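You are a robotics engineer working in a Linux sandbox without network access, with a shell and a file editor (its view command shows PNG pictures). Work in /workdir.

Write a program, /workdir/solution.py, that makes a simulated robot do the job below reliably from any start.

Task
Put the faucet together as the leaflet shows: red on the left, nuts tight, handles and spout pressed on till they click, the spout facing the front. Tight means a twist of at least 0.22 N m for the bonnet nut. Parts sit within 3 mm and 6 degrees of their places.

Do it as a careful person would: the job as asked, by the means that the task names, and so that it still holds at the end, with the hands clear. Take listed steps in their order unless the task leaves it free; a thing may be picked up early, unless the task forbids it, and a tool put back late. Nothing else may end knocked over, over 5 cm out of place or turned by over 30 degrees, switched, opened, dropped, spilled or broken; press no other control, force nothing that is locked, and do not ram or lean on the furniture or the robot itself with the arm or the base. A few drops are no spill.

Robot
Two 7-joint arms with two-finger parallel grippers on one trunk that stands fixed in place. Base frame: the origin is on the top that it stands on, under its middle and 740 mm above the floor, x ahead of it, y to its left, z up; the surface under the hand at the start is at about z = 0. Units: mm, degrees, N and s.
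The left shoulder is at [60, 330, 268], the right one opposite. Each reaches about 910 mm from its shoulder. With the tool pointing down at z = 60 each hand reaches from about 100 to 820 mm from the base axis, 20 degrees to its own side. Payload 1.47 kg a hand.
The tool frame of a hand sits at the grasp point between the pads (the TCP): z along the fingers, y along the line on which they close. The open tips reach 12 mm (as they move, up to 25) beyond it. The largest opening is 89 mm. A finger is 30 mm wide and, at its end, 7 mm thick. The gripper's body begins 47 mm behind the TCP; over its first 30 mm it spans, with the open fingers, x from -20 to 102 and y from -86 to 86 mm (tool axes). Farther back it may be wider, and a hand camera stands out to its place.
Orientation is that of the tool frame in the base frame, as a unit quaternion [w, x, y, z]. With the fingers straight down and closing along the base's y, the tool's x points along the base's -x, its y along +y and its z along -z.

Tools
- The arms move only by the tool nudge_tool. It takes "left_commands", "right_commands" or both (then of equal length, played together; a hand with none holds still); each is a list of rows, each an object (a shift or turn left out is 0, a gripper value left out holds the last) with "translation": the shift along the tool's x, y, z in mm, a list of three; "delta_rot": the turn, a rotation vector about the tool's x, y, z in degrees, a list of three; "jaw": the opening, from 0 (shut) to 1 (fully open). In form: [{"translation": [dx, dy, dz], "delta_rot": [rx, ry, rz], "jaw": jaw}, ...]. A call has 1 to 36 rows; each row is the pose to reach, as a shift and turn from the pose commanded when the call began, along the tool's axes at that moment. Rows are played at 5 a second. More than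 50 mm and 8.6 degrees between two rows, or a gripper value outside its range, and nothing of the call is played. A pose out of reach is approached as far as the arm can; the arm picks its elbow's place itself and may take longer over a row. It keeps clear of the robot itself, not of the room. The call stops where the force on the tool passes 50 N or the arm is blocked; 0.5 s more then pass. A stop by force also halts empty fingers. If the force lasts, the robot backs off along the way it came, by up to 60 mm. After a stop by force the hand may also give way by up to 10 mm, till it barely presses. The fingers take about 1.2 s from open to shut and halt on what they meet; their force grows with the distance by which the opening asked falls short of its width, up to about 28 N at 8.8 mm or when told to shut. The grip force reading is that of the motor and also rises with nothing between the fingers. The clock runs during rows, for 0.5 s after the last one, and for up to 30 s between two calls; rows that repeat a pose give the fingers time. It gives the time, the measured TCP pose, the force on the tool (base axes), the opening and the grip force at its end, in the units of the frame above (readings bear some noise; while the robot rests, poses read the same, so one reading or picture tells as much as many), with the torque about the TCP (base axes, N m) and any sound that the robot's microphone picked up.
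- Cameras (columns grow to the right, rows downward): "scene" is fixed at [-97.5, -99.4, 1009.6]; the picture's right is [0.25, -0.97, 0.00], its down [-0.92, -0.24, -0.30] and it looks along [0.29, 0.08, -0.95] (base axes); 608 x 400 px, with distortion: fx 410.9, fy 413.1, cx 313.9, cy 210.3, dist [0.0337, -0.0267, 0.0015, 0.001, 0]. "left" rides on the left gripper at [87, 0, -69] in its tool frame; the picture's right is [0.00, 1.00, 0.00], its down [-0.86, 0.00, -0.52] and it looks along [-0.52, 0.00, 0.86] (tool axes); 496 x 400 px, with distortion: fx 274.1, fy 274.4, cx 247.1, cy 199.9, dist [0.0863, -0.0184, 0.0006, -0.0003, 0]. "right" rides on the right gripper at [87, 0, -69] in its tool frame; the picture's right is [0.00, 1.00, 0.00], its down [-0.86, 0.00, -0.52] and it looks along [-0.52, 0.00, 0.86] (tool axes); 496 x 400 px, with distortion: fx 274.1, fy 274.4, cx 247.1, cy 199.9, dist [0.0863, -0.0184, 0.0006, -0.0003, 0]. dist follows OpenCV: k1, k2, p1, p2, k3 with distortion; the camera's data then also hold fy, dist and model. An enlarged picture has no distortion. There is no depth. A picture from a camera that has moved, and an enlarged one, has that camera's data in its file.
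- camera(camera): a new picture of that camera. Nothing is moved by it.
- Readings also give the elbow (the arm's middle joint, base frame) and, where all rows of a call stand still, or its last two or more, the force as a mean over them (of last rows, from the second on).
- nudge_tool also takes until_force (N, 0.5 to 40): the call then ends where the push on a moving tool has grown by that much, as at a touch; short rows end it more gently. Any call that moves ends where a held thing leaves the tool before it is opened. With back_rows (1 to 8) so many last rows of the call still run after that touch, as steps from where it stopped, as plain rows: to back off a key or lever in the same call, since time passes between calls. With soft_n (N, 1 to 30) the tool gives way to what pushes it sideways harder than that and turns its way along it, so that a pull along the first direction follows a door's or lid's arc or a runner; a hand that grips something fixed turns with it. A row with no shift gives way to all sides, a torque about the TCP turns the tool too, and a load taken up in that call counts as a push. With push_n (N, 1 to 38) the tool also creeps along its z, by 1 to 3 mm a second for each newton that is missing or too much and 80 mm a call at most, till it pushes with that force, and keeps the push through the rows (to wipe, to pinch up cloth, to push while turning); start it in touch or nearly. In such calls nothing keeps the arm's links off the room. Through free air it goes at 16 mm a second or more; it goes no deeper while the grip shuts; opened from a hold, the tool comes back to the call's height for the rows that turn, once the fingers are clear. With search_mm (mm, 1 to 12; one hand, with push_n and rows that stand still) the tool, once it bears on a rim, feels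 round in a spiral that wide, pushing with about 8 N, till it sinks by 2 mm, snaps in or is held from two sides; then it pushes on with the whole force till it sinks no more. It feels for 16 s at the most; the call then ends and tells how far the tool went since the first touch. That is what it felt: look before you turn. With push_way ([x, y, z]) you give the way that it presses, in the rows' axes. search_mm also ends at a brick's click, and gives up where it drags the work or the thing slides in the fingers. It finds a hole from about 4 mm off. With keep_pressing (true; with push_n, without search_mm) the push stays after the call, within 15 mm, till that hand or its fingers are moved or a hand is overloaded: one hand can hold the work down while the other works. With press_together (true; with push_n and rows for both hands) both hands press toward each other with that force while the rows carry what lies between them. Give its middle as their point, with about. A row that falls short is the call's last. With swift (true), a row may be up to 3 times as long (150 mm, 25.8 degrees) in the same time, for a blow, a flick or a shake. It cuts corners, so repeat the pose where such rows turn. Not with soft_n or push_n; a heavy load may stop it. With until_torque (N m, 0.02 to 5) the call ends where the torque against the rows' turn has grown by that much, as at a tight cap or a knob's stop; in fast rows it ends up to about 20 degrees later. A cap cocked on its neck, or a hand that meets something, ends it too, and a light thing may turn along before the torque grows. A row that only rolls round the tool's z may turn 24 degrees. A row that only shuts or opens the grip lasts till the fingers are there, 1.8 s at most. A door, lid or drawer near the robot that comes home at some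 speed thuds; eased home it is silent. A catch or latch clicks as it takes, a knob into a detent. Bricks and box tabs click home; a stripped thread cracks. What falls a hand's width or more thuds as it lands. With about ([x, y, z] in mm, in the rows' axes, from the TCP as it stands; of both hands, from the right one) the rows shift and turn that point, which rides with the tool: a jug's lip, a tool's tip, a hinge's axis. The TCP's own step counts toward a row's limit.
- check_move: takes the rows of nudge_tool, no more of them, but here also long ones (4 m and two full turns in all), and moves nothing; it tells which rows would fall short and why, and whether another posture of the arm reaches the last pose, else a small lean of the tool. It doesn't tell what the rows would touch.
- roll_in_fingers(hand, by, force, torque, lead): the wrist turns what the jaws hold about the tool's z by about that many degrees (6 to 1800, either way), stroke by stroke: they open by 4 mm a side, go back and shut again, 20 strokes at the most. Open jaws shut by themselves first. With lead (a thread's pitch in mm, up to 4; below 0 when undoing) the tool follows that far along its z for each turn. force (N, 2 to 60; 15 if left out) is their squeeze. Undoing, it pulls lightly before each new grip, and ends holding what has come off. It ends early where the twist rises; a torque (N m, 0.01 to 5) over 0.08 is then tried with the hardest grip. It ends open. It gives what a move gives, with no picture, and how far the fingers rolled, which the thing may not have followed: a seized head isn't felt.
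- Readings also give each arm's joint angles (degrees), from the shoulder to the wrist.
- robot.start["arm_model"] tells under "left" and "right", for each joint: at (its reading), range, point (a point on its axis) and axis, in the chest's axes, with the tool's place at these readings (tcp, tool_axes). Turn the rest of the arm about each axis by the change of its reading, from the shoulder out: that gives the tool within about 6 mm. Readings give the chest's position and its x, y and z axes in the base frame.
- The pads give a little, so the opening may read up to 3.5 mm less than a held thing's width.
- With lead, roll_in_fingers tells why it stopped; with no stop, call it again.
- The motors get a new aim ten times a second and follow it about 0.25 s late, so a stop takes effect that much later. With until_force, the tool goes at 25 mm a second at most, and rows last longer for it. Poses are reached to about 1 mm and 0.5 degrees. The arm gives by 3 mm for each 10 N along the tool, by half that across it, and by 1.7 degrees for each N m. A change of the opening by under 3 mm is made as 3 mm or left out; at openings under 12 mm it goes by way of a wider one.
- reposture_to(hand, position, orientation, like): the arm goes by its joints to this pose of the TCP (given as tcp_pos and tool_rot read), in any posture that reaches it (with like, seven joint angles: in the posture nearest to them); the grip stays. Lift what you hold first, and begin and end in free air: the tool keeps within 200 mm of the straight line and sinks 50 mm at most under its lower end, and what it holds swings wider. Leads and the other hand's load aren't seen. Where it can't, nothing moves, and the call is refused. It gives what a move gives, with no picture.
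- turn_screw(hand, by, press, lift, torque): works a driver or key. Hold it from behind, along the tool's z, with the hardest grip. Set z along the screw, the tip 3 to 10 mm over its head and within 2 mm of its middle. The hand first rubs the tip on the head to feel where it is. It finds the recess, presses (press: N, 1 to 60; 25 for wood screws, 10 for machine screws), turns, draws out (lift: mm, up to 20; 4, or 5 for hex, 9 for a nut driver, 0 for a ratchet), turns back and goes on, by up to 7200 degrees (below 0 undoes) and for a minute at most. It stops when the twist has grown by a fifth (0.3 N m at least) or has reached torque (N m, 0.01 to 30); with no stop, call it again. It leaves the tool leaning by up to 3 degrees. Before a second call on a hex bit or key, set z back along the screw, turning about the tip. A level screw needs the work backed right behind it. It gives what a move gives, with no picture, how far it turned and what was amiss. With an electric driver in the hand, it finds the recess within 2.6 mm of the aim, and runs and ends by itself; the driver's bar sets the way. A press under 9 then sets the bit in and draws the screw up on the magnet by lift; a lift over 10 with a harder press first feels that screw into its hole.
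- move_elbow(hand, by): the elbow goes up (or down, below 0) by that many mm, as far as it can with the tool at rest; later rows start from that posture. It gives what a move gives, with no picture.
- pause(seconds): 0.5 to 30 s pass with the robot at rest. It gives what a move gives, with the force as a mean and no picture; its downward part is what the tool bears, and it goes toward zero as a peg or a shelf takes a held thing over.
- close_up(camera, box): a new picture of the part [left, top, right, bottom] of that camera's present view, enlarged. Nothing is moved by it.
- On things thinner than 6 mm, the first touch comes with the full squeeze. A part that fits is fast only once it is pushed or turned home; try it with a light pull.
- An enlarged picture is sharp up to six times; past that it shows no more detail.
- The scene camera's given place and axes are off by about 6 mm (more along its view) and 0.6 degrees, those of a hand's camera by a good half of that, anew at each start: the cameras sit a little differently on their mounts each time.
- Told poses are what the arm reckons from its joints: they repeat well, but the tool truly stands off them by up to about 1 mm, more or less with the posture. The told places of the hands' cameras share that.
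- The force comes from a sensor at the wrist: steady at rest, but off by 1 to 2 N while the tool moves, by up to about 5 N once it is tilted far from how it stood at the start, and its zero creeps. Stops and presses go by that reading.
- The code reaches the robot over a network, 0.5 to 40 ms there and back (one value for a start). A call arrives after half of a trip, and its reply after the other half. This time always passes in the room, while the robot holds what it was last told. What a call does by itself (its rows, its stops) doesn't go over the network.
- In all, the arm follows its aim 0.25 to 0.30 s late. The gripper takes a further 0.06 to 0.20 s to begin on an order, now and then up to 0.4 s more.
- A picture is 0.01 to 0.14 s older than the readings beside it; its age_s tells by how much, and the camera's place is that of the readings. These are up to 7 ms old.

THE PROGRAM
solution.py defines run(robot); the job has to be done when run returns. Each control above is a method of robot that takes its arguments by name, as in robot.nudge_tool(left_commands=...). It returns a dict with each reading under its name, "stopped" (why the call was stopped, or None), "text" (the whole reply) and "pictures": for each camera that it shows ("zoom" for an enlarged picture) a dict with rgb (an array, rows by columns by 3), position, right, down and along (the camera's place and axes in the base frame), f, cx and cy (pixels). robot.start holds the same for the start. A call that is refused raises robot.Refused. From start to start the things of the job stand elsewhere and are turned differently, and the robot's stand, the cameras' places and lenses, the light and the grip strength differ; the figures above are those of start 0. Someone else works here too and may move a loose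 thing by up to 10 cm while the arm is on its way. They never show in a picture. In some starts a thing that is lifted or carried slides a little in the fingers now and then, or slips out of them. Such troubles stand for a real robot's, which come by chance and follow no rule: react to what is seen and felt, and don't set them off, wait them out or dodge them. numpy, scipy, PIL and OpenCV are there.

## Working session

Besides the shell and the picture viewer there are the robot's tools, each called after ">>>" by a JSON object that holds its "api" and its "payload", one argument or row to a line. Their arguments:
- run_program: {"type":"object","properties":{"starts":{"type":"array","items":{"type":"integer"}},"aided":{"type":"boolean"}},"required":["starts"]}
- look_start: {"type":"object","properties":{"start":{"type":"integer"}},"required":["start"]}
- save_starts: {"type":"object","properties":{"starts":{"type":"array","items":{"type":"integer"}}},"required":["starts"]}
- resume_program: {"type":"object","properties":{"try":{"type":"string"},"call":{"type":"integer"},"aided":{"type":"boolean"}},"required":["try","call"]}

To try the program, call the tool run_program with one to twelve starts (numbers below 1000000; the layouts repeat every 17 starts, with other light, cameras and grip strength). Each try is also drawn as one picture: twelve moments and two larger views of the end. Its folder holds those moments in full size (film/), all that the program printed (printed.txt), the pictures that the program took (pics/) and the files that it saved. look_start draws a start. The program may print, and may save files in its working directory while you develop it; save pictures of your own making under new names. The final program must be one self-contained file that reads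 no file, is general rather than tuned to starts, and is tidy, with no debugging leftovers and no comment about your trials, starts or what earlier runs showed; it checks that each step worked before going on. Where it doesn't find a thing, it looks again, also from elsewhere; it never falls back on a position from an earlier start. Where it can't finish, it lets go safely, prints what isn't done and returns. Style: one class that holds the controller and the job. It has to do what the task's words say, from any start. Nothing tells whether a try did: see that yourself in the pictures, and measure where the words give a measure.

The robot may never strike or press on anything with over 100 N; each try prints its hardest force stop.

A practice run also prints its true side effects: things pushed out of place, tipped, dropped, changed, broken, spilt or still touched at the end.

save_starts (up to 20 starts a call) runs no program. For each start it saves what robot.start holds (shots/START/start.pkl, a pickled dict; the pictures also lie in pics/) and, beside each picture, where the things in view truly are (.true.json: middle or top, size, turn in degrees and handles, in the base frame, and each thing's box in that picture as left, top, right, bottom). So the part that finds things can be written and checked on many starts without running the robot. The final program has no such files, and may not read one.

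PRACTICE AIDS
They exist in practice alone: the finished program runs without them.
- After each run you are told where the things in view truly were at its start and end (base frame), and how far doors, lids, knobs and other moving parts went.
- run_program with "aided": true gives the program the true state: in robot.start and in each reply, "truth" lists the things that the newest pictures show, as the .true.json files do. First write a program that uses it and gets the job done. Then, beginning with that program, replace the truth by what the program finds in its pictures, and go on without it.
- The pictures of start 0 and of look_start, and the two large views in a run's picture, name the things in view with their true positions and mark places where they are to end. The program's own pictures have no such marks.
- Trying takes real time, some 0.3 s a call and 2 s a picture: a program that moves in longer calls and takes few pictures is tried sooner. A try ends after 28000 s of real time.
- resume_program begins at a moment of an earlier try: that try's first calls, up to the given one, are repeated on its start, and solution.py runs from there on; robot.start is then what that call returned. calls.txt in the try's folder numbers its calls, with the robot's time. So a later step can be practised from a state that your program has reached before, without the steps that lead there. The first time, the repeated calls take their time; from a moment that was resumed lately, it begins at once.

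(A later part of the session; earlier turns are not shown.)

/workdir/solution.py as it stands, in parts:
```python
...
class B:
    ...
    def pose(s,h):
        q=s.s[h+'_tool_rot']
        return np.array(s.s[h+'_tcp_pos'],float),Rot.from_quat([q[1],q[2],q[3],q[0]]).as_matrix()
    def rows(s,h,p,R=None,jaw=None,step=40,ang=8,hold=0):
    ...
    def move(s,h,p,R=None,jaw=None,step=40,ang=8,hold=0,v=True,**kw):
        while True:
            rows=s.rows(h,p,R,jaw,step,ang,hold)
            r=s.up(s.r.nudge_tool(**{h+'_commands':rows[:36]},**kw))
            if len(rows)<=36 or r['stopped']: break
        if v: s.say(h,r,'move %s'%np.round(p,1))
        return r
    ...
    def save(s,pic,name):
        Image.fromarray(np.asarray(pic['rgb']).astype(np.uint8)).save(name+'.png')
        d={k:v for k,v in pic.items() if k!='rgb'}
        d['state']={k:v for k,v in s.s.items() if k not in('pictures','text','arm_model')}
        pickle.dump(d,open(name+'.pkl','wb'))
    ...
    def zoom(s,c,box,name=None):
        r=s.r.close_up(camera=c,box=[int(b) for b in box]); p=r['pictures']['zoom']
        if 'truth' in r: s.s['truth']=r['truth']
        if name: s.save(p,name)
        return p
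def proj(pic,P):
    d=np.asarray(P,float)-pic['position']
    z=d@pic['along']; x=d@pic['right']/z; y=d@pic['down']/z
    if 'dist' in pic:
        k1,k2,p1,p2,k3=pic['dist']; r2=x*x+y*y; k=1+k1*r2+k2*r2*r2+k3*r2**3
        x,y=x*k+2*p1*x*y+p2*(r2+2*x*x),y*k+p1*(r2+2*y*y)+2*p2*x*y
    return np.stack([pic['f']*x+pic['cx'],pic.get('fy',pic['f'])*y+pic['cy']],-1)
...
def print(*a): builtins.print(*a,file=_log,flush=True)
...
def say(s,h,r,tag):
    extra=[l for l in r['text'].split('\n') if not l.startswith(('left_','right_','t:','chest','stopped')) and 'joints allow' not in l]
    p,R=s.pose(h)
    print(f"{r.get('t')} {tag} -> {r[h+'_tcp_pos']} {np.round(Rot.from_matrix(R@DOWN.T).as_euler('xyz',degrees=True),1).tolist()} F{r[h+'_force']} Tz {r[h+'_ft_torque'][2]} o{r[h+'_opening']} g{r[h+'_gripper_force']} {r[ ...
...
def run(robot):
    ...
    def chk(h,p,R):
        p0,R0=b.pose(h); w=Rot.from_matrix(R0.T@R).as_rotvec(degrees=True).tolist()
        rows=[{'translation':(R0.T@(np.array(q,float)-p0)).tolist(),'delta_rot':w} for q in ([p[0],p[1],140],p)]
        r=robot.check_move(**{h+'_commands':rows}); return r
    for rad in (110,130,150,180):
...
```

View /workdir/v/a.png

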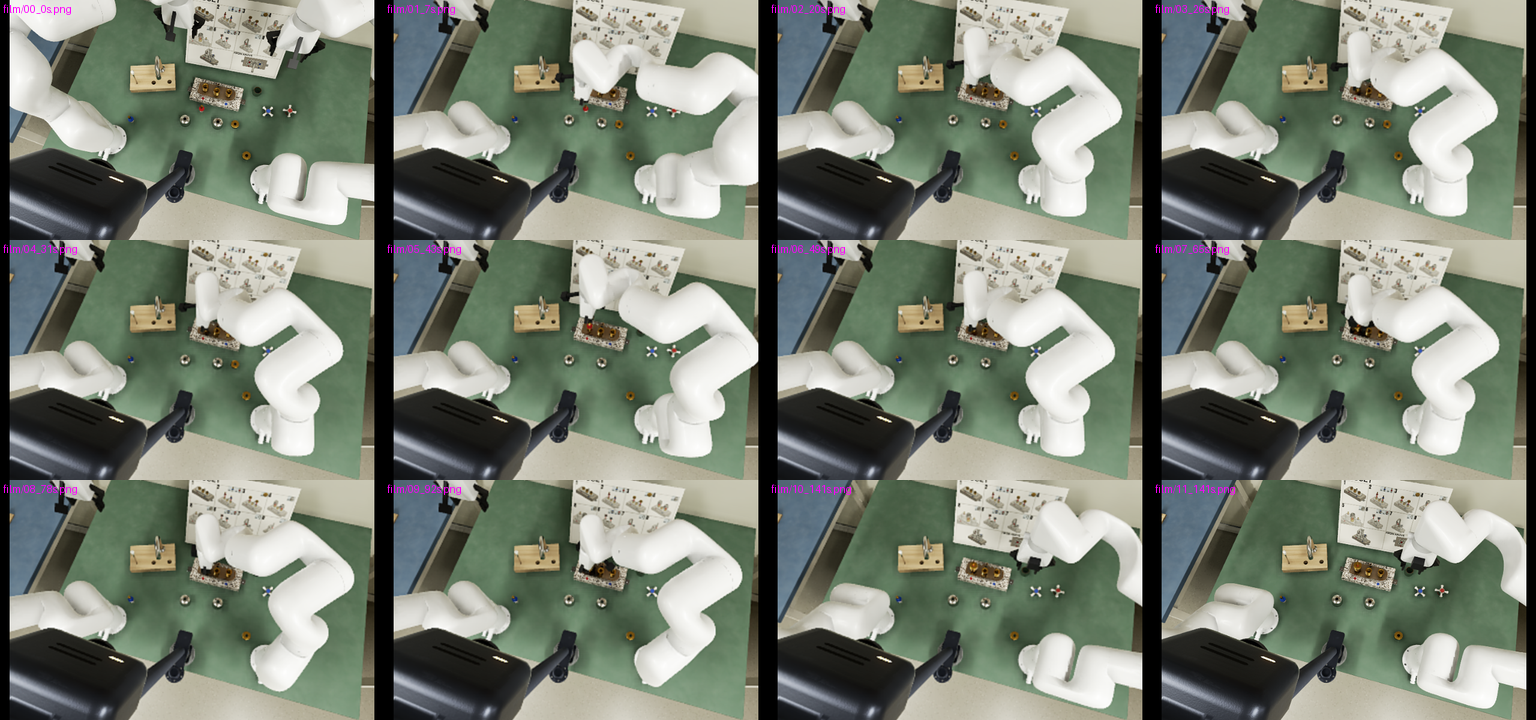

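```bash
cd /workdir
mkdir -p src && cat > src/a_head.py <<'EOF'
"""Puts the faucet together in the order of its leaflet.

Every thing is a small model of cones and boxes. The same model serves to find
the thing in the hand cameras' pictures, to choose a grasp and to keep clear of
it. Poses are 4 x 4 matrices in the base frame; units are mm, degrees and N.
"""
from itertools import product
from types import SimpleNamespace as Record

import cv2
import numpy as np
from numpy.linalg import inv, norm
from scipy.optimize import least_squares
from scipy.spatial.transform import Rotation


# ---------------------------------------------------------------- geometry

def shift(x=0.0, y=0.0, z=0.0):
    pose = np.eye(4)
    pose[:3, 3] = x, y, z
    return pose


def turn(x=0.0, y=0.0, z=0.0):
    """The pose that turns by this rotation vector."""
    pose = np.eye(4)
    pose[:3, :3] = cv2.Rodrigues(np.radians([x, y, z]))[0]
    return pose


def turn_of(pose):
    return Rotation.from_matrix(pose[:3, :3]).as_rotvec(degrees=True)


def place_of(pose):
    return pose[:3, 3]


def carry(pose, points):
    return np.asarray(points, float) @ pose[:3, :3].T + pose[:3, 3]


def unit(vectors):
    return vectors / np.maximum(norm(vectors, axis=-1, keepdims=True), 1e-9)


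def wrap(angle, period=360.0):
    return (angle + period / 2) % period - period / 2


def bearing(vector):
    return np.degrees(np.arctan2(vector[1], vector[0]))


def angle_between(a, b):
    return np.degrees(np.arctan2(norm(np.cross(a, b)), np.dot(a, b)))


def span(low, high, step):
    """Evenly spread values from low to high, at most a step apart."""
    return np.linspace(low, high, int(np.ceil(abs(high - low) / step - 1e-9)) + 1)


def grid(xs=(0,), ys=(0,), zs=(0,)):
    return np.stack(np.meshgrid(xs, ys, zs), -1).reshape(-1, 3).astype(float)


def square(half, step):
    return grid(span(-half, half, step), span(-half, half, step))


def circle(radius, z, x=0.0, y=0.0, step=1.5):
    """Points on a level circle, and its tangents there."""
    angles = np.linspace(0, 2 * np.pi, max(8, int(2 * np.pi * radius / step)), endpoint=False)
    cos, sin = np.cos(angles), np.sin(angles)
    return np.c_[x + radius * cos, y + radius * sin, z + 0 * cos], np.c_[-sin, cos, 0 * cos]


def stroke(*corners, step=8.0):
    """Points on the straight lines through these corners, and their directions."""
    corners = np.array(corners, float)
    pieces = [(a + span(0, 1, step / norm(b - a))[1:-1, None] * (b - a), unit(b - a))
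              for a, b in zip(corners, corners[1:])]
    return np.vstack([p for p, _ in pieces]), np.vstack([0 * p + way for p, way in pieces])


def rectangle(x, y, z):
    return stroke((x, y, z), (-x, y, z), (-x, -y, z), (x, -y, z), (x, y, z))


def lathe(*steps, frame=np.eye(4)):
    """Cones along a frame's z, from steps of (from z, to z, from radius, to radius, colour)."""
    return [(carry(frame, (0, 0, z0)), carry(frame, (0, 0, z1)), r0, r1, colour)
            for z0, z1, r0, r1, colour in steps]


def box(xs, ys, zs, frame=np.eye(4)):
    ends = np.array([xs, ys, zs], float)
    return frame @ shift(*ends.mean(1)), abs(ends[:, 1] - ends[:, 0]) / 2


def box_skin(pose, half, step):
    points = grid(*(span(-h, h, step) for h in half))
    return carry(pose, points[(abs(points) > half - 1e-6).any(1)])


def make_shape(cones=(), boxes=(), edges=(), marks=(), **facts):
    """A model: its solids, its crisp edges, and marks (colour, points) beside those of its cones."""
    marks, skin, spine = list(marks), [box_skin(*each, 25) for each in boxes], [np.zeros((0, 7))]
    for a, b, r0, r1, colour in cones:
        axis, length = unit(b - a), norm(b - a)
        side = unit(np.cross(axis, (0.36, 0.48, 0.8)))
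        ring = circle(1, 0, step=0.5)[0] @ np.array([side, np.cross(axis, side), axis])
        skin += [a + t * (b - a) + (r0 + t * (r1 - r0)) * ring for t in span(0, 1, 10 / length)]
        if colour:
            marks += [(colour, a + t * (b - a) + (r0 + t * (r1 - r0)) * ring) for t in (0.3, 0.7)]
        if abs(r1 - r0) < 0.1 * length:
            spine += [np.r_[a + t * (b - a), axis, r0 + t * (r1 - r0)]
                      for t in span(0, 1, 2 / length)[1:-1]]
    edges = list(edges) or [(np.zeros((0, 3)), np.zeros((0, 3)))]
    skin = np.vstack(skin)
    middle = (skin.min(0) + skin.max(0)) / 2
    return Record(
        cones=np.array([np.r_[a, unit(b - a), norm(b - a), r0, r1] for a, b, r0, r1, _ in cones]),
        boxes=[(inv(pose), half) for pose, half in boxes], spine=np.vstack(spine), skin=skin,
        edge_points=np.vstack([p for p, _ in edges]), edge_ways=np.vstack([w for _, w in edges]),
        marks={c: np.vstack([p for colour, p in marks if colour == c]) for c, _ in marks},
        middle=middle, radius=norm(skin - middle, axis=1).max(), **facts)


def distance(shape, pose, points):
    """How far points lie outside a model at this pose; below 0 inside it."""
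    points = carry(inv(pose), points)
    nearest = np.full(points.shape[:-1], np.inf)
    if len(shape.cones):
        start, axis = shape.cones[:, :3], shape.cones[:, 3:6]
        length, r0, r1 = shape.cones[:, 6:].T
        along = points @ axis.T - (start * axis).sum(1)
        squared = (points ** 2).sum(-1)[..., None] - 2 * points @ start.T + (start ** 2).sum(1)
        out = np.sqrt(np.maximum(squared - along ** 2, 0)) - r0 - (r1 - r0) * np.clip(along / length, 0, 1)
        past = np.maximum(-along, along - length)
        nearest = np.where((out > 0) & (past > 0), np.hypot(out, past), np.maximum(out, past)).min(-1)
    for into, half in shape.boxes:
        over = abs(carry(into, points)) - half
        nearest = np.minimum(nearest, norm(np.maximum(over, 0), axis=-1) + np.minimum(over.max(-1), 0))
    return nearest


# ---------------------------------------------------------------- the robot

HANDS = ("left", "right")
SIDE = {"left": 1, "right": -1}
UP = np.array([0.0, 0.0, 1.0])
DOWN = turn(y=180)
CAMERA_IN_TOOL = np.array([87.0, 0.0, -69.0])
FULL_OPENING = 89.0


def tip_reach(opening):
    """How far the finger tips stand beyond the TCP: they swing on links."""
    return np.sqrt(54.7 ** 2 - (opening / 2 - 9.5) ** 2) - 29.9


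def finger_boxes(opening):
    face, tip = opening / 2, tip_reach(opening)
    pieces = [(15, 0, 7, 0, 40), (8, 7, 13.5, 7, 45), (14, 0, 17, 40, 54),
              (8, 17, 31, 44, 68), (8, 31, min(49, 86 - face), 56, 82)]
    return [box((-x, x), (side * (face + y0), side * (face + y1)), (tip - z1, tip - z0))
            for x, y0, y1, z0, z1 in pieces for side in (1, -1)]


HAND_BODY = np.vstack([box_skin(*each, 13) for each in (
    box((-23, 23), (-53, 53), (-130, -47)), box((-40, 40), (-53, 53), (-290, -130)),
    box((-58, -30), (-30, 30), (-124, -80)), box((72, 113), (-16, 16), (-103, -64)),
    box((30, 85), (-8, 8), (-130, -88)))])
PALM = box((-23, 23), (-53, 53), (-130, -47))
STANDS = make_shape(
    [cone for y in (330, -330) for cone in lathe(
        (0, 25, 66, 66, None), (25, 190, 50, 50, None), (190, 340, 85, 85, None), frame=shift(60, y))]
    + lathe((0, 130, 58, 58, None), (130, 900, 30, 30, None)),
    [box((0, 80), (-30, 30), (50, 130))])


# ---------------------------------------------------------------- the things
# A part's frame is at its foot, z up as it is to be fitted. Facts of a part:
#   period   its seat repeats after this turn; 0 for a round part
#   grip     (x, z of the finger tips, width) of the upright grasp
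#   holds    (from point, to point, width): lines along which pads can hold it
#   entry    its foot starts this far over its seat when it is put on
#   rests    (tilt, height of the foot) of the ways it can lie when fallen

def cartridge_shape(colour):
    return make_shape(
        lathe((0, 1.5, 7.8, 9.1, None), (1.5, 23, 9.1, 9.1, "white"), (23, 26, 11.8, 11.8, colour),
              (26, 40, 5.4, 5.4, colour), (40, 55.8, 5, 5, "brass"), (55.8, 57, 5, 4, None)),
        edges=[circle(9.2, 4), circle(9.2, 6), circle(11.8, 23), circle(11.8, 26), circle(4, 57, step=1)],
        marks=[(colour, circle(9, 26, step=3)[0]), ("brass", circle(2, 57)[0])],
        period=0, grip=(0, 28, 10.8), entry=24, rests=[(82.5, 8.5)],
        holds=[((0, 0, 27), (0, 0, 56), 10.8), ((0, 0, 2), (0, 0, 22), 18.2)])


def handle_shape(colour):
    arms = [cone for yaw in (0, 90, 180, 270) for cone in lathe(
        (12, 19.5, 4.4, 4, "white"), (19.5, 23, 4, 5.8, "white"), (23, 26, 5.8, 5.7, "white"),
        (26, 27.8, 5.7, 3.3, None), frame=shift(z=22) @ turn(z=yaw) @ turn(y=90))]
    return make_shape(
        lathe((0, 28, 11, 12, None), (28, 30, 12, 9.5, None), (30, 31.3, 8.8, 7.5, None)) + arms,
        edges=[circle(8.8, 30.2, step=1), circle(12, 28)], marks=[(colour, circle(5, 31.3)[0])],
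        period=90, grip=(0, 12, 55.6), entry=16, rests=[],
        holds=[((0, 0, 19), (0, 0, 25), 55.6)])


def spout_line(angle):
    """The middle of the spout's tube at this angle along its bend."""
    return np.array([41.5 - 41.5 * np.cos(np.radians(angle)), 0, 106.5 + 41.5 * np.sin(np.radians(angle))])


NUT = make_shape(
    lathe((0, 13, 16.9, 16.9, "brass"), (13, 14, 16.9, 15.8, None)),
    edges=[circle(6.1, 14, step=0.6), circle(16.7, 13.4, step=3)],
    marks=[("brass", circle(9, 14, step=4)[0]), ("brass", circle(14, 14, step=4)[0])], hole=(3.5, 14),
    period=0, grip=(0, 2, 34), entry=36, rests=[(90, 17), (180, 14)], holds=[((0, 0, 0), (0, 0, 13), 34)])
BELL = make_shape(
    lathe((0, 1.5, 24, 24, None), (1.5, 5, 24, 21.5, None), (5, 29, 21.5, 20.5, None),
          (29, 34, 20.5, 16.5, None), (34, 36.5, 16.5, 9, None)),
    edges=[circle(6.75, 36.5, step=0.6), circle(20.5, 29, step=3), circle(24, 0.3, step=5)],
    marks=[("bare", circle(12, 36, step=4)[0]), ("bare", circle(17, 34, step=4)[0])], hole=(4, 36.5),
    period=0, grip=(0, 16, 41.6), entry=58, rests=[], holds=[((0, 0, 6), (0, 0, 29), 42)])
COLLAR = make_shape(
    lathe((0, 1.5, 19.5, 19.5, None), (1.5, 4, 19.5, 17.3, None), (4, 23.5, 17.3, 17, None)),
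    edges=[circle(14.1, 23.5), circle(17, 23.5)], hole=(10, 23.5),
    period=0, grip=(0, 14.5, 34.4), entry=24, rests=[], holds=[((0, 0, 5), (0, 0, 23.5), 34.4)])
SPOUT = make_shape(
    lathe((0, 1.5, 6.8, 8.2, None), (1.5, 23, 8.2, 8.2, "brass"), (23, 26, 17, 17, None),
          (26, 33, 17, 10, None), (33, 106.5, 8.8, 8.8, None))
    + [(spout_line(a), spout_line(a + 11), 8.8, 8.8, None) for a in range(0, 165, 11)]
    + lathe((0, 14, 10.5, 10.5, None), frame=shift(*spout_line(165)) @ turn(y=165)),
    edges=[circle(17, 23, step=2), circle(17, 26, step=2)],
    period=360, grip=(41.5, 130, 17.6), entry=24, rests=[],
    holds=[((0, 0, z), (0, 0, z + 34), 17.6) for z in (36, 48, 60, 72)]
    + [(spout_line(a - 15), spout_line(a + 15), 17.6) for a in (10, 35, 60, 90)])
ROD = make_shape(
    lathe((0, 105, 3, 3, None), (105, 107, 5, 7, None), (107, 116.5, 7, 7, "white"), (116.5, 119, 7, 4.5, "white")),
    edges=[circle(3, 0, step=0.7), circle(7, 107, step=1), circle(4.5, 119, step=1)],
    period=0, grip=(0, 99, 14), entry=24, rests=[(88, 3)],
    holds=[((0, 0, 107), (0, 0, 117), 14), ((0, 0, 70), (0, 0, 100), 6)])

HOT, COLD, SOCKET, GUIDE = (0, 50.9), (0, -50.9), (-7, 0), (23, 0)
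BORES = [(HOT, 9.5, 13), (COLD, 9.5, 13), (SOCKET, 8.65, 13.4), (GUIDE, 3.7, 7)]
DOTS = {"red": (-40.7, 50.9, 30.5), "blue": (-40.7, -50.9, 30.5)}
BODY = make_shape(
    [cone for at, _, outer in BORES for cone in lathe((44, 66.8, outer, outer, None), frame=shift(*at))],
    [box((-49, 49), (-109, 109), (0, 30)), box((-31, 31), (-81, 81), (30, 44)), box((-12, 12), (-130, 130), (0, 6))],
    edges=[circle(bore, 66.8, *at, step=1) for at, bore, _ in BORES]
    + [circle(6, z, x, y, step=1) for x, y, z in DOTS.values()],
    marks=[("brass", circle(11.3, 68, *at, step=5)[0]) for at in (HOT, COLD, SOCKET)]
    + [(colour, circle(3, z, x, y)[0]) for colour, (x, y, z) in DOTS.items()])

SPOUT_IN_BLOCK, ROD_IN_BLOCK = shift(40, 35, 5) @ turn(z=-90), shift(-70, -30, 6)
SPARE_HOLES = [(0, -30), (70, -30)]
BLOCK = make_shape(
    boxes=[box((-100, 100), (-60, 60), (0, 28))],
    edges=[rectangle(100, 60, 28)] + [circle(9.5, 28, *at, step=3) for at in SPARE_HOLES],
    marks=[("wood", rectangle(94, 54, 28)[0])] + [("dark", circle(4, 28, *at)[0]) for at in SPARE_HOLES])

SHEET = turn(y=-57)
SHEET_RIM = [(180, 210, 0), (0, 210, 0), (0, -210, 0), (180, -210, 0)]
LEAFLET = make_shape(
    boxes=[box((0, 320), (-212, 212), (-150, 0), frame=SHEET)],
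    marks=[(colour, carry(SHEET, stroke(*[(x + by, y - by * np.sign(y), 1) for x, y, _ in SHEET_RIM])[0]))
           for colour, by in (("white", 4), ("white", 12), ("mat", -4), ("mat", -12))])

# The leaflet's steps: name, model, seat on the faucet body.
STEPS = [
    ("hot cartridge", cartridge_shape("red"), shift(*HOT, 45)),
    ("cold cartridge", cartridge_shape("blue"), shift(*COLD, 45)),
    ("hot bonnet nut", NUT, shift(*HOT, 66)),
    ("cold bonnet nut", NUT, shift(*COLD, 66)),
    ("hot trim bell", BELL, shift(*HOT, 44)),
    ("cold trim bell", BELL, shift(*COLD, 44)),
    ("spout collar", COLLAR, shift(*SOCKET, 44)),
    ("hot handle", handle_shape("red"), shift(*HOT, 86)),
    ("cold handle", handle_shape("blue"), shift(*COLD, 86)),
    ("spout", SPOUT, shift(*SOCKET, 46) @ turn(z=180)),
    ("lift rod", ROD, shift(*GUIDE, 44)),
]


class FaucetJob:
    """The controller and the job. A step that fails raises RuntimeError and is tried anew."""

    def __init__(self, robot):
        self.robot = robot
        self.state = dict(robot.start)
        self.hand = None
        self.held = None
        self.aim = {hand: self.tool(hand) for hand in HANDS}
        self.lens = {hand: np.zeros(7) for hand in HANDS}
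        self.mount = {hand: inv(self.aim[hand]) @ self.told_pose(robot.start["pictures"][hand])
                      for hand in HANDS}
        self.body_seen_by = {}
        self.hand_skins = {}
        self.stands = Record(name="robot", shape=STANDS, pose=np.eye(4))
        self.body = Record(name="faucet body", shape=BODY, pose=None)
        self.leaflet = Record(name="leaflet", shape=LEAFLET, pose=None)
        self.block = Record(name="drilled block", shape=BLOCK, pose=None)
        self.parts = [Record(name=name, shape=shape, seat=seat, pose=None, placed=False, done=False)
                      for name, shape, seat in STEPS]
        self.spout, self.rod = self.parts[-2:]

    def things(self, but=()):
        """Everything whose place is known and that is not in the hand."""
        left_out = list(but) + ([self.held.part] if self.held else [])
        return [thing for thing in [self.stands, self.body, self.leaflet, self.block] + self.parts
                if thing.pose is not None and not any(thing is other for other in left_out)]
EOF
cat > src/b_move.py <<'EOF'

    # ------------------------------------------------------------ the arms

    def tool(self, hand=None):
        hand = hand or self.hand
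        w, x, y, z = self.state[hand + "_tool_rot"]
        pose = shift(*self.state[hand + "_tcp_pos"])
        pose[:3, :3] = Rotation.from_quat([x, y, z, w]).as_matrix()
        return pose

    def opening(self):
        return self.state[self.hand + "_opening"]

    def force(self):
        return np.array(self.state[self.hand + "_force"])

    def chain(self, hand, angles):
        """The tool's pose and the joints' points and axes at these joint angles."""
        model, chest = self.robot.start["arm_model"][hand], self.robot.start["chest position"]
        pose, points, axes = shift(*chest), [], []
        for point, axis, angle in zip(model["point"], np.array(model["axis"]), angles - model["at"]):
            points.append(carry(pose, point))
            axes.append(pose[:3, :3] @ axis)
            joint = turn(*axis * angle)
            joint[:3, 3] = point - carry(joint, point)
            pose = pose @ joint
        tool = shift(*model["tcp"])
        tool[:3, :3] = np.transpose(model["tool_axes"])
        return pose @ tool, np.array(points), np.array(axes)

    def shoulder(self, hand):
        return np.add(self.robot.start["arm_model"][hand]["point"][0], self.robot.start["chest position"])

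    def polar(self, hand, pose):
        """A tool pose as bearing and distance from the shoulder, height, lean (two values) and yaw."""
        out, along = place_of(pose) - self.shoulder(hand), pose[:3, 2]
        lean = unit(np.cross(-UP, along)) * angle_between(-UP, along)
        yaw = bearing((turn(*-lean) @ pose @ DOWN)[:3, 0])
        return np.array([bearing(out), norm(out[:2]), pose[2, 3], lean[0], lean[1], yaw])

    def from_polar(self, hand, values):
        angle, out, z, lean_x, lean_y, yaw = values
        x, y, _ = self.shoulder(hand) + carry(turn(z=angle), (out, 0, 0))
        return shift(x, y, z) @ turn(lean_x, lean_y) @ turn(z=yaw) @ DOWN

    def posture(self, hand, pose):
        """Joint angles for a pose with the elbow up, the joints' points, and what is left to go."""
        angle, *_, yaw = self.polar(hand, pose)
        angles = np.array([-SIDE[hand] * angle, 0, 0, 110, 0, 70, wrap(SIDE[hand] * (yaw - angle) + 180)])
        for _ in range(25):
            tool, points, axes = self.chain(hand, angles)
            miss = np.r_[place_of(pose) - place_of(tool), 5 * turn_of(pose @ inv(tool))]
            if norm(miss) < 0.5:
                break
            rates = np.c_[np.radians(np.cross(axes, place_of(tool) - points)), 5 * axes]
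            rates[2] = 0
            change = rates @ np.linalg.solve(rates.T @ rates + 0.05 * np.eye(6), miss)
            angles = angles + change * min(1, 25 / abs(change).max())
        angles[6] = wrap(angles[6])
        return angles, points, norm(miss)

    def reaches(self, hand, pose, twist=160):
        """Whether the arm takes this pose with room in its joints and its wrist clear of things."""
        angles, points, miss = self.posture(hand, pose)
        if miss > 1 or not (38 < angles[3] < 176 and abs(angles[4]) < 110 and 12 < angles[5] < 165
                            and abs(angles[1]) < 105 and abs(angles[6]) < twist):
            return False
        return self.clearance(points[5:], self.things(but=[self.stands]), 90) >= 90

    def hand_skin(self, opening):
        """Points on the fingers at this opening."""
        key = round(opening)
        if key not in self.hand_skins:
            self.hand_skins[key] = np.vstack([box_skin(*each, 6) for each in finger_boxes(key)])
        return self.hand_skins[key]

    @staticmethod
    def clearance(points, things, most=30.0):
        """The least distance from points to things, as far as it is under a limit."""
        for thing in things:
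            middle = carry(thing.pose, thing.shape.middle)
            near = points[norm(points - middle, axis=1) < thing.shape.radius + max(most, 0)]
            if len(near):
                most = min(most, distance(thing.shape, thing.pose, near).min())
        return most

    def room(self, pose, opening, things):
        """The room round the hand at this pose. Its body needs more than the fingers do."""
        fingers, body = carry(pose, self.hand_skin(opening)), carry(pose, HAND_BODY)
        if fingers[:, 2].min() < 1.2 or body[:, 2].min() < 8:
            return -1.0
        return min(self.clearance(fingers, things), self.clearance(body, things, 35) - 5)

    def play(self, poses, opening=None, **options):
        """Takes the working hand through these poses. Tells the last reply."""
        hand = self.hand
        while poses:
            back = inv(self.aim[hand])
            count = next((k for k, pose in enumerate(poses[:36]) if norm(turn_of(back @ pose)) > 170), 36)
            batch, poses = poses[:count], poses[count:]
            rows = self.rows(batch)
            if opening is not None:
                rows[0]["jaw"] = min(opening / FULL_OPENING, 1.0)
            reply = self.robot.nudge_tool(**{hand + "_commands": rows}, **options)
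            self.state.update(reply)
            reply["short"] = bool(reply["stopped"]) or "out of reach" in reply["text"]
            if reply["short"]:
                self.aim[hand] = self.tool()
                break
            self.aim[hand] = batch[-1]
        return reply

    def rows(self, poses):
        steps = [inv(self.aim[self.hand]) @ pose for pose in poses]
        return [{"translation": place_of(step).tolist(), "delta_rot": turn_of(step).tolist()} for step in steps]

    @staticmethod
    def straight(start, goal, step):
        way, spin = place_of(goal) - place_of(start), turn_of(inv(start) @ goal)
        count = int(max(1, np.ceil(norm(way) / step), np.ceil(norm(spin) / 8)))
        return [shift(*way * t) @ start @ turn(*spin * t) for t in np.linspace(0, 1, count + 1)[1:]]

    def line(self, goal, step=20.0, **options):
        return self.play(self.straight(self.aim[self.hand], goal, step), **options)

    def glide(self, poses, **options):
        """A move through free air. Where the tool comes to rest tells what the arm is aiming at."""
        reply = self.play(poses + poses[-1:], **options)
        if reply["short"]:
            raise RuntimeError("a move ended early: " + (reply["stopped"] or "out of reach"))
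        off = inv(self.aim[self.hand]) @ self.tool()
        share = 1.0 if norm(place_of(off)) > 1.8 or norm(turn_of(off)) > 0.9 else 0.35
        self.aim[self.hand] = self.aim[self.hand] @ shift(*share * place_of(off)) @ turn(*share * turn_of(off))

    def go(self, goal, step=20.0, **options):
        self.glide(self.straight(self.aim[self.hand], goal, step), **options)

    def jaws(self, opening):
        rows = [{"jaw": min(opening / FULL_OPENING, 1.0)}]
        self.state.update(self.robot.nudge_tool(**{self.hand + "_commands": rows}))

    def route(self, start, goal, opening, load=None, twist=None):
        """Poses up, round the shoulder and down, clear of all things; None if there are none.

        The wrist turns the way that keeps it inside its range. A load is points in the tool's frame.
        """
        hand, things = self.hand, self.things()
        a, b = self.polar(hand, start), self.polar(hand, goal)
        twist_a, twist_b = (self.posture(hand, pose)[0][6] for pose in (start, goal))
        twist = self.state[hand + "_joint angles"][6] if twist is None else twist
        spin = SIDE[hand] * (twist_b - twist - wrap(twist_a - twist)) + b[0] - a[0]
        b[5] = a[5] + spin + wrap(b[5] - a[5] - spin)
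        points = np.vstack([self.hand_skin(opening)[::3], HAND_BODY] + ([] if load is None else [load]))
        ends = min(self.clearance(carry(pose, points), [self.stands]) for pose in (start, goal))
        others = [thing for thing in things if thing is not self.stands]

        def clear(pose):
            moved = carry(pose, points)
            return (moved[:, 2].min() > 70 and self.clearance(moved, others, 18) >= 18
                    and self.clearance(moved, [self.stands]) >= min(ends - 8, 8))

        change = abs(b - a)
        length = np.hypot(np.radians(change[0]) * max(a[1], b[1]), norm(change[1:3]))
        count = int(max(length / 40, (norm(change[3:5]) + change[5]) / 8)) + 1
        for height in np.arange(min(a[2], b[2]), 460, 20):
            top_a, top_b = (np.r_[end[:2], max(end[2], height), end[3:]] for end in (a, b))
            over = [self.from_polar(hand, top_a + t * (top_b - top_a)) for t in np.linspace(0, 1, count + 1)]
            if all(clear(pose) for pose in over):
                return (self.straight(start, over[0], 30) + over[1:] + self.straight(over[-1], goal, 30))
        return None

    def allowed(self, poses):
        """Whether the robot itself finds these poses in reach and clear of its own links."""
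        some = poses[::-1][::len(poses) // 36 + 1][::-1]
        return "every row is in reach" in self.robot.check_move(**{self.hand + "_commands": self.rows(some)})["text"]

    def travel(self, goal, opening=None):
        load = carry(self.held.pose, self.held.part.shape.skin) if self.held else None
        poses = self.route(self.aim[self.hand], goal, max(self.opening(), opening or 0), load)
        if poses is None:
            raise RuntimeError("there is no clear way for the hand")
        self.glide(poses, opening=opening)

    def park(self):
        side = SIDE[self.hand]
        self.travel(self.from_polar(self.hand, (75 * side, 350, 340, 0, 0, 180 + 45 * side)), FULL_OPENING)

    def use(self, hand):
        """Makes this the working hand; the other one gets out of its way."""
        if self.hand not in (hand, None):
            self.park()
        self.hand = hand
        self.body.pose = self.body_seen_by.get(hand, self.body.pose)
EOF
cat > src/c_see.py <<'EOF'

    # ------------------------------------------------------------ pictures

    @staticmethod
    def told_pose(picture):
        pose = shift(*picture["position"])
        axes = np.transpose([picture["right"], picture["down"], picture["along"]])
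        pose[:3, :3] = Rotation.from_matrix(axes).as_matrix()
        return pose

    def shoot(self, points=None, margin=0.0):
        """An undistorted picture from the working hand: of these points, or of all that it sees."""
        hand, first = self.hand, self.robot.start["pictures"][self.hand]
        size = np.array(first["rgb"].shape[1::-1], float)
        middle, half = size / 2, size / 2
        if points is not None:
            whole = Record(hand=hand, pose=self.tool() @ self.mount[hand], f=first["f"],
                           centre=np.array([first["cx"], first["cy"]]))
            pixels, depth = self.project(whole, np.reshape(points, (-1, 3)))
            reach = np.ptp(pixels, axis=0) / 2 + margin * first["f"] / depth.mean()
            half = size * np.clip((reach / size).max(), 1 / 12, 1 / 2)
            middle = np.clip((pixels.min(0) + pixels.max(0)) / 2, half, size - half)
        corners = [int(round(value)) for value in np.r_[middle - half, middle + half]]
        picture = self.robot.close_up(camera=hand, box=corners)["pictures"]["zoom"]
        return Record(hand=hand, pose=self.told_pose(picture), f=picture["f"],
                      centre=np.array([picture["cx"], picture["cy"]]), rgb=np.asarray(picture["rgb"], np.uint8),
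                      tool=self.tool(), opening=self.opening(), layers={})

    def eye(self, shot):
        """Where the camera truly was, by its calibration."""
        lens = self.lens[shot.hand]
        return shot.pose @ shift(*lens[:3]) @ turn(*lens[3:6])

    def project(self, shot, points):
        local = carry(inv(self.eye(shot)), points)
        depth = np.maximum(local[..., 2], 1.0)
        return local[..., :2] / depth[..., None] * shot.f * (1 + self.lens[shot.hand][6]) + shot.centre, depth

    def point_at(self, shot, pixels, z):
        """Where the rays through pixels meet a height."""
        flat = (np.asarray(pixels, float) - shot.centre) / (shot.f * (1 + self.lens[shot.hand][6]))
        eye = self.eye(shot)
        rays = np.concatenate([flat, np.ones_like(flat[..., :1])], -1) @ eye[:3, :3].T
        return place_of(eye) + rays * (z - eye[2, 3]) / np.minimum(rays[..., 2:], -1e-3)

    def layer(self, shot, name):
        """A picture made from a shot: a colour's mask, or by a number the grain at that blur."""
        if name not in shot.layers:
            if isinstance(name, str):
                shot.layers.update(self.colours(shot.rgb))
            else:
                shot.layers[name] = self.grain(shot.rgb, name)
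        return shot.layers[name]

    @staticmethod
    def colours(rgb):
        smooth = cv2.GaussianBlur(rgb.astype(np.float32), (0, 0), 0.7)
        hue, strength, light = cv2.split(cv2.cvtColor(smooth / 255, cv2.COLOR_RGB2HSV))
        green = (hue > 85) & (hue < 185) & (strength > 0.14)
        level = np.median(light[green]) if green.mean() > 0.05 else 0.4
        dark = light < 0.45 * level
        yellow = (hue > 22) & (hue < 68)
        masks = {"red": ((hue < 14) | (hue > 335)) & (strength > 0.5) & (light > 0.1),
                 "blue": (hue > 200) & (hue < 250) & (strength > 0.42) & (light > 0.1),
                 "brass": yellow & (strength > 0.52) & (light > 0.1),
                 "wood": yellow & (strength > 0.17) & (strength < 0.6) & (light > level),
                 "white": (strength < 0.22) & (light > 0.9 * level) & ~green,
                 "mat": green & ~dark, "bare": ~green | dark, "dark": light < 0.7 * level}
        return {"smooth": smooth, **{name: mask.astype(np.float32) for name, mask in masks.items()}}

    @staticmethod
    def grain(rgb, blur):
        """Which way the edges run at each pixel, as the cosine and sine of twice their normal's angle."""
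        smooth = cv2.GaussianBlur(np.sqrt(rgb.astype(np.float32) + 8), (0, 0), blur)
        dx, dy = (cv2.Sobel(smooth, -1, *way, scale=blur / 8) for way in ((1, 0), (0, 1)))
        xx, yy, xy = ((a * b).sum(2) for a, b in ((dx, dx), (dy, dy), (dx, dy)))
        return np.dstack([xx - yy, 2 * xy]) / (xx + yy + 0.05)[..., None]

    @staticmethod
    def sample(picture, pixels):
        """A picture's values at rows of pixels; 0 outside it."""
        return cv2.remap(picture, np.clip(pixels, -9, 9999).astype(np.float32), None, cv2.INTER_LINEAR)

    # ------------------------------------------------------------ models in pictures

    def in_sight(self, shot, shape, pose, points, screens):
        """Which points of a model are hidden neither by itself, by other things nor by the fingers."""
        if not hasattr(shot, "fingers"):
            shot.fingers = Record(shape=make_shape(boxes=finger_boxes(shot.opening)[:6] + [PALM]), pose=shot.tool)
        points = carry(pose, points)
        rays = place_of(self.eye(shot)) - points
        steps = np.minimum(np.geomspace(3, 220, 32) - 2.3, norm(rays, axis=1)[:, None])
        trail = points[:, None] + unit(rays)[:, None] * steps[..., None]
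        hidden = np.zeros(trail.shape[:2], bool)
        for thing, skin in [(Record(shape=shape, pose=pose), -0.25), (shot.fingers, 0.5)] + [(s, -0.25) for s in screens]:
            near = norm(trail - carry(thing.pose, thing.shape.middle), axis=2) < thing.shape.radius
            hidden[near] |= distance(thing.shape, thing.pose, trail[near]) < skin
        return ~hidden.any(1)

    def outline(self, shot, shape, pose, screens):
        """The model's points that lie on an edge in this shot, and the edges' normals in the picture."""
        middle, axis, radius = shape.spine[:, :3], shape.spine[:, 3:6], shape.spine[:, 6:]
        across = np.cross(axis, carry(inv(pose), place_of(self.eye(shot))) - middle)
        lean = np.minimum(radius / np.maximum(norm(across, axis=1, keepdims=True), 1e-6), 1)
        side, front = unit(across) * np.sqrt(1 - lean ** 2), np.cross(unit(across), axis) * lean
        points = np.vstack([shape.edge_points, middle + radius * (front + side), middle + radius * (front - side)])
        ways = np.vstack([shape.edge_ways, axis, axis])
        pixels, depth = self.project(shot, carry(pose, points))
        runs = self.project(shot, carry(pose, points + 0.1 * ways))[0] - pixels
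        keep = self.in_sight(shot, shape, pose, points, screens) & (norm(runs, axis=1) * depth > 0.025 * shot.f)
        return points[keep], unit(runs[keep])[:, ::-1] * (1, -1)

    def likeness(self, shot, shape, pose, offsets, blur, screens=(), open_hole=False):
        """How well the model, moved by each offset, agrees with a shot in edges and colours: 0 to 1."""
        def values(name, points):
            pixels = self.project(shot, carry(pose, points) + offsets[:, None])[0]
            return self.sample(self.layer(shot, name), pixels)

        scores, shares = [], []
        points, normals = self.outline(shot, shape, pose, screens)
        if len(points):
            scale = shot.f / self.project(shot, carry(pose, shape.middle))[1]
            doubled = np.c_[normals[:, 0] ** 2 - normals[:, 1] ** 2, 2 * normals[:, 0] * normals[:, 1]]
            found = values(max(1, int(round(blur * scale))), points)
            scores.append((found * doubled).sum((1, 2)) / max(len(points), 20))
        marks = dict(shape.marks)
        if open_hole and hasattr(shape, "hole"):
            marks["dark"] = circle(*shape.hole, step=3)[0]
        for colour, points in marks.items():
            points = points[self.in_sight(shot, shape, pose, points, screens)]
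            if len(points) > 3:
                shares.append(values(colour, points).mean(1))
        if shares:
            scores.append((np.mean(shares, 0) + np.min(shares, 0)) / 2)
        if not scores:
            return np.zeros(len(offsets))
        return np.prod(np.maximum(scores, 0), 0) ** (1 / len(scores))

    def search(self, shots, shape, poses, offsets, blur, **options):
        """The best of these poses, each moved by each offset: (likeness, pose)."""
        best = (-1.0, None)
        for pose in poses:
            scores = np.mean([self.likeness(shot, shape, pose, offsets, blur, **options) for shot in shots], 0)
            if scores.max() > best[0]:
                best = (scores.max(), shift(*offsets[scores.argmax()]) @ pose)
        return best

    def match(self, shot, shape, pose, reach, screens):
        """Pairs the outline with the picture's edges within a reach: (points, pixels, normals)."""
        points, normals = self.outline(shot, shape, pose, screens)
        pixels, depth = self.project(shot, carry(pose, points))
        if not len(points):
            return points, pixels, normals
        reach = max(2.0, np.ceil(reach * shot.f / depth.mean()))
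        steps = span(-reach - 1, reach + 1, 0.5)
        across = self.sample(self.layer(shot, "smooth"), pixels[:, None] + steps[:, None] * normals[:, None])
        rise, steps = norm(across[:, 2:] - across[:, :-2], axis=2), steps[2:-2]
        before, here, after = rise[:, :-2], rise[:, 1:-1], rise[:, 2:]
        peaks = np.where((here >= before) & (here > after) & (here > 4), np.sqrt(here), 0)
        at = np.arange(len(points)), (peaks * np.exp(-0.7 * (steps / reach) ** 2)).argmax(1)
        offset = steps[at[1]] + 0.25 * (before - after)[at] / np.minimum((before - 2 * here + after)[at], -1e-3)
        inside = ((pixels > reach + 2) & (pixels < np.array(shot.rgb.shape[1::-1]) - reach - 3)).all(1)
        keep = inside & (peaks[at] > 0)
        return points[keep], (pixels + offset[:, None] * normals)[keep], normals[keep]

    def misfit(self, shots, pairs, pose, slack):
        """Distances in pixels between outline and edges, scaled so that stray ones count little."""
        off = np.concatenate([((self.project(shot, carry(pose, points))[0] - pixels) * normals).sum(1)
                              for shot, (points, pixels, normals) in zip(shots, pairs)])
        return 0.7 * slack * np.sign(off) * np.sqrt(np.log1p((off / slack) ** 2))

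    def fit(self, shots, shape, pose, doubt, frame=None, screens=(), reaches=(2.0, 1.0, 0.5)):
        """Fits the model's outline to the edges. Doubt: how far it may shift and turn in a frame."""
        frame = shift(*place_of(pose)) if frame is None else frame
        local = inv(frame) @ pose

        def moved(x):
            return frame @ shift(*(x * doubt)[:3]) @ turn(*(x * doubt)[3:]) @ local

        x = np.zeros(6)
        for reach in reaches:
            pairs = [self.match(shot, shape, moved(x), reach, screens) for shot in shots]
            x = least_squares(lambda x: np.r_[self.misfit(shots, pairs, moved(x), 1.2 * reach), x], x, max_nfev=12).x
        return moved(x)
EOF
cat > build.py <<'EOF'
import sys,glob
src=''.join(open(f).read() for f in sorted(glob.glob('/workdir/src/*.py')))
open('/workdir/main.py','w').write(src)
if 'final' not in sys.argv:
    src+=open('/workdir/dbg.py').read()
    for a in sys.argv[1:]: src+=open(a).read()
open('/workdir/solution.py','w').write(src)
compile(src,'solution.py','exec')
EOF
cat > dbg.py <<'EOF'

# ======== debug hooks
import pickle, time, traceback
from PIL import Image
np.set_printoptions(precision=2,suppress=True,linewidth=200)
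_log=open('log.txt','w'); _n=[0]; _calls=[0]; _truth={}
def log(*a): print(*a,file=_log,flush=True)
def ps(T):
    if T is None: return 'None'
    return str(np.round(place_of(T),1).tolist()).replace(' ','')+str(np.round(Rotation.from_matrix(T[:3,:3]).as_euler('xyz',degrees=True),1).tolist()).replace(' ','')
class Spy:
    def __init__(s,r): s._r=r; s.start=r.start; s.Refused=r.Refused
    def __getattr__(s,n):
        f=getattr(s._r,n)
        def g(**kw):
            _calls[0]+=1
            r=f(**kw)
            if r.get('truth') and r.get('pictures'): _truth['t']=r['truth']
            h=kw.get('hand') or ('left' if 'left_commands' in kw else 'right')
            if n=='check_move':
                if 'every' not in r['text']: log('   check',h,r['text'][:170])
            elif 't' in r and n not in('close_up','camera'):
                w,x,y,z=r[h+'_tool_rot']; T=shift(*r[h+'_tcp_pos']); T[:3,:3]=Rotation.from_quat([x,y,z,w]).as_matrix()
                extra=[l[:150] for l in r['text'].split('\n') if not l.startswith(('left_','right_','t:','chest','stopped')) and 'joints allow' not in l]
                o={k:v for k,v in kw.items() if not k.endswith('commands') and k!='hand'}
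                log(f"   #{_calls[0]} {r['t']} {h[0]} {n[:5]}{len(kw.get(h+'_commands',[]))} {o or ''} {ps(T@DOWN)} F{r[h+'_force']} o{r[h+'_opening']} g{r[h+'_gripper_force']} j{[round(a) for a in r[h+'_joint angles'][2::2]]} {(r['stopped'] or '')[:90]} {extra or ''}".replace(', ',','))
            return r
        return g
_shoot=FaucetJob.shoot
def shoot(self,*a,**k):
    import sys
    s=_shoot(self,*a,**k); _n[0]+=1
    fr=sys._getframe(1); tag=fr.f_code.co_name; p=fr.f_locals.get('part')
    if tag in('look_at',): tag=fr.f_back.f_code.co_name; p=fr.f_back.f_locals.get('part')
    name=f"s{_n[0]:03d}_{tag.strip('<>')}"+('_'+p.name.replace(' ','_') if p is not None else '')
    Image.fromarray(s.rgb).save(name+'.png',compress_level=3)
    d={k:v for k,v in vars(s).items() if k not in('rgb','layers')}
    d.update(truth=_truth.pop('t',None),lens={h:v.copy() for h,v in self.lens.items()},call=_calls[0],world={t.name:t.pose for t in [self.body,self.leaflet,self.block]+self.parts},held=self.held and (self.held.part.name,self.held.pose))
    pickle.dump(d,open(name+'.pkl','wb')); s.name=name; s.truth=d['truth']
    log('   shot',name)
    return s
FaucetJob.shoot=shoot
EOF
cat > e_collect.py <<'EOF'
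def run(robot):
    j=FaucetJob(Spy(robot))
    for h in HANDS:
        j.use(h); j.go(shift(z=max(0,360-j.tool()[2,3]))@j.tool(),40)
    def view(p,d,yaw,lean):
        R=turn(z=yaw)@turn(y=lean)@DOWN
        return shift(*p)@R@shift(*-(CAMERA_IN_TOOL+d*carry(turn(y=-18),UP)))
    done=set()
    for h,p,lean in (('right',(400,-250),18),('right',(380,-520),18),('right',(190,-180),0),('left',(400,250),18),('left',(400,0),18),('left',(190,180),0)):
        j.use(h); j.travel(view((*p,0),490,180,lean))
        s=j.shoot()
        for t in s.truth:
            key=(t['name'],tuple(t['centre']))
            if key in done or t['name'] in('leaflet','drilled block','faucet spout','lift rod'): continue
            if norm(np.array(t['centre'][:2])-p)<190:
                done.add(key); part=Record(name=t['name']); j.shoot(t['centre'],50); part=None
EOF
python3 build.py e_collect.py
```

```text
(no output)
```

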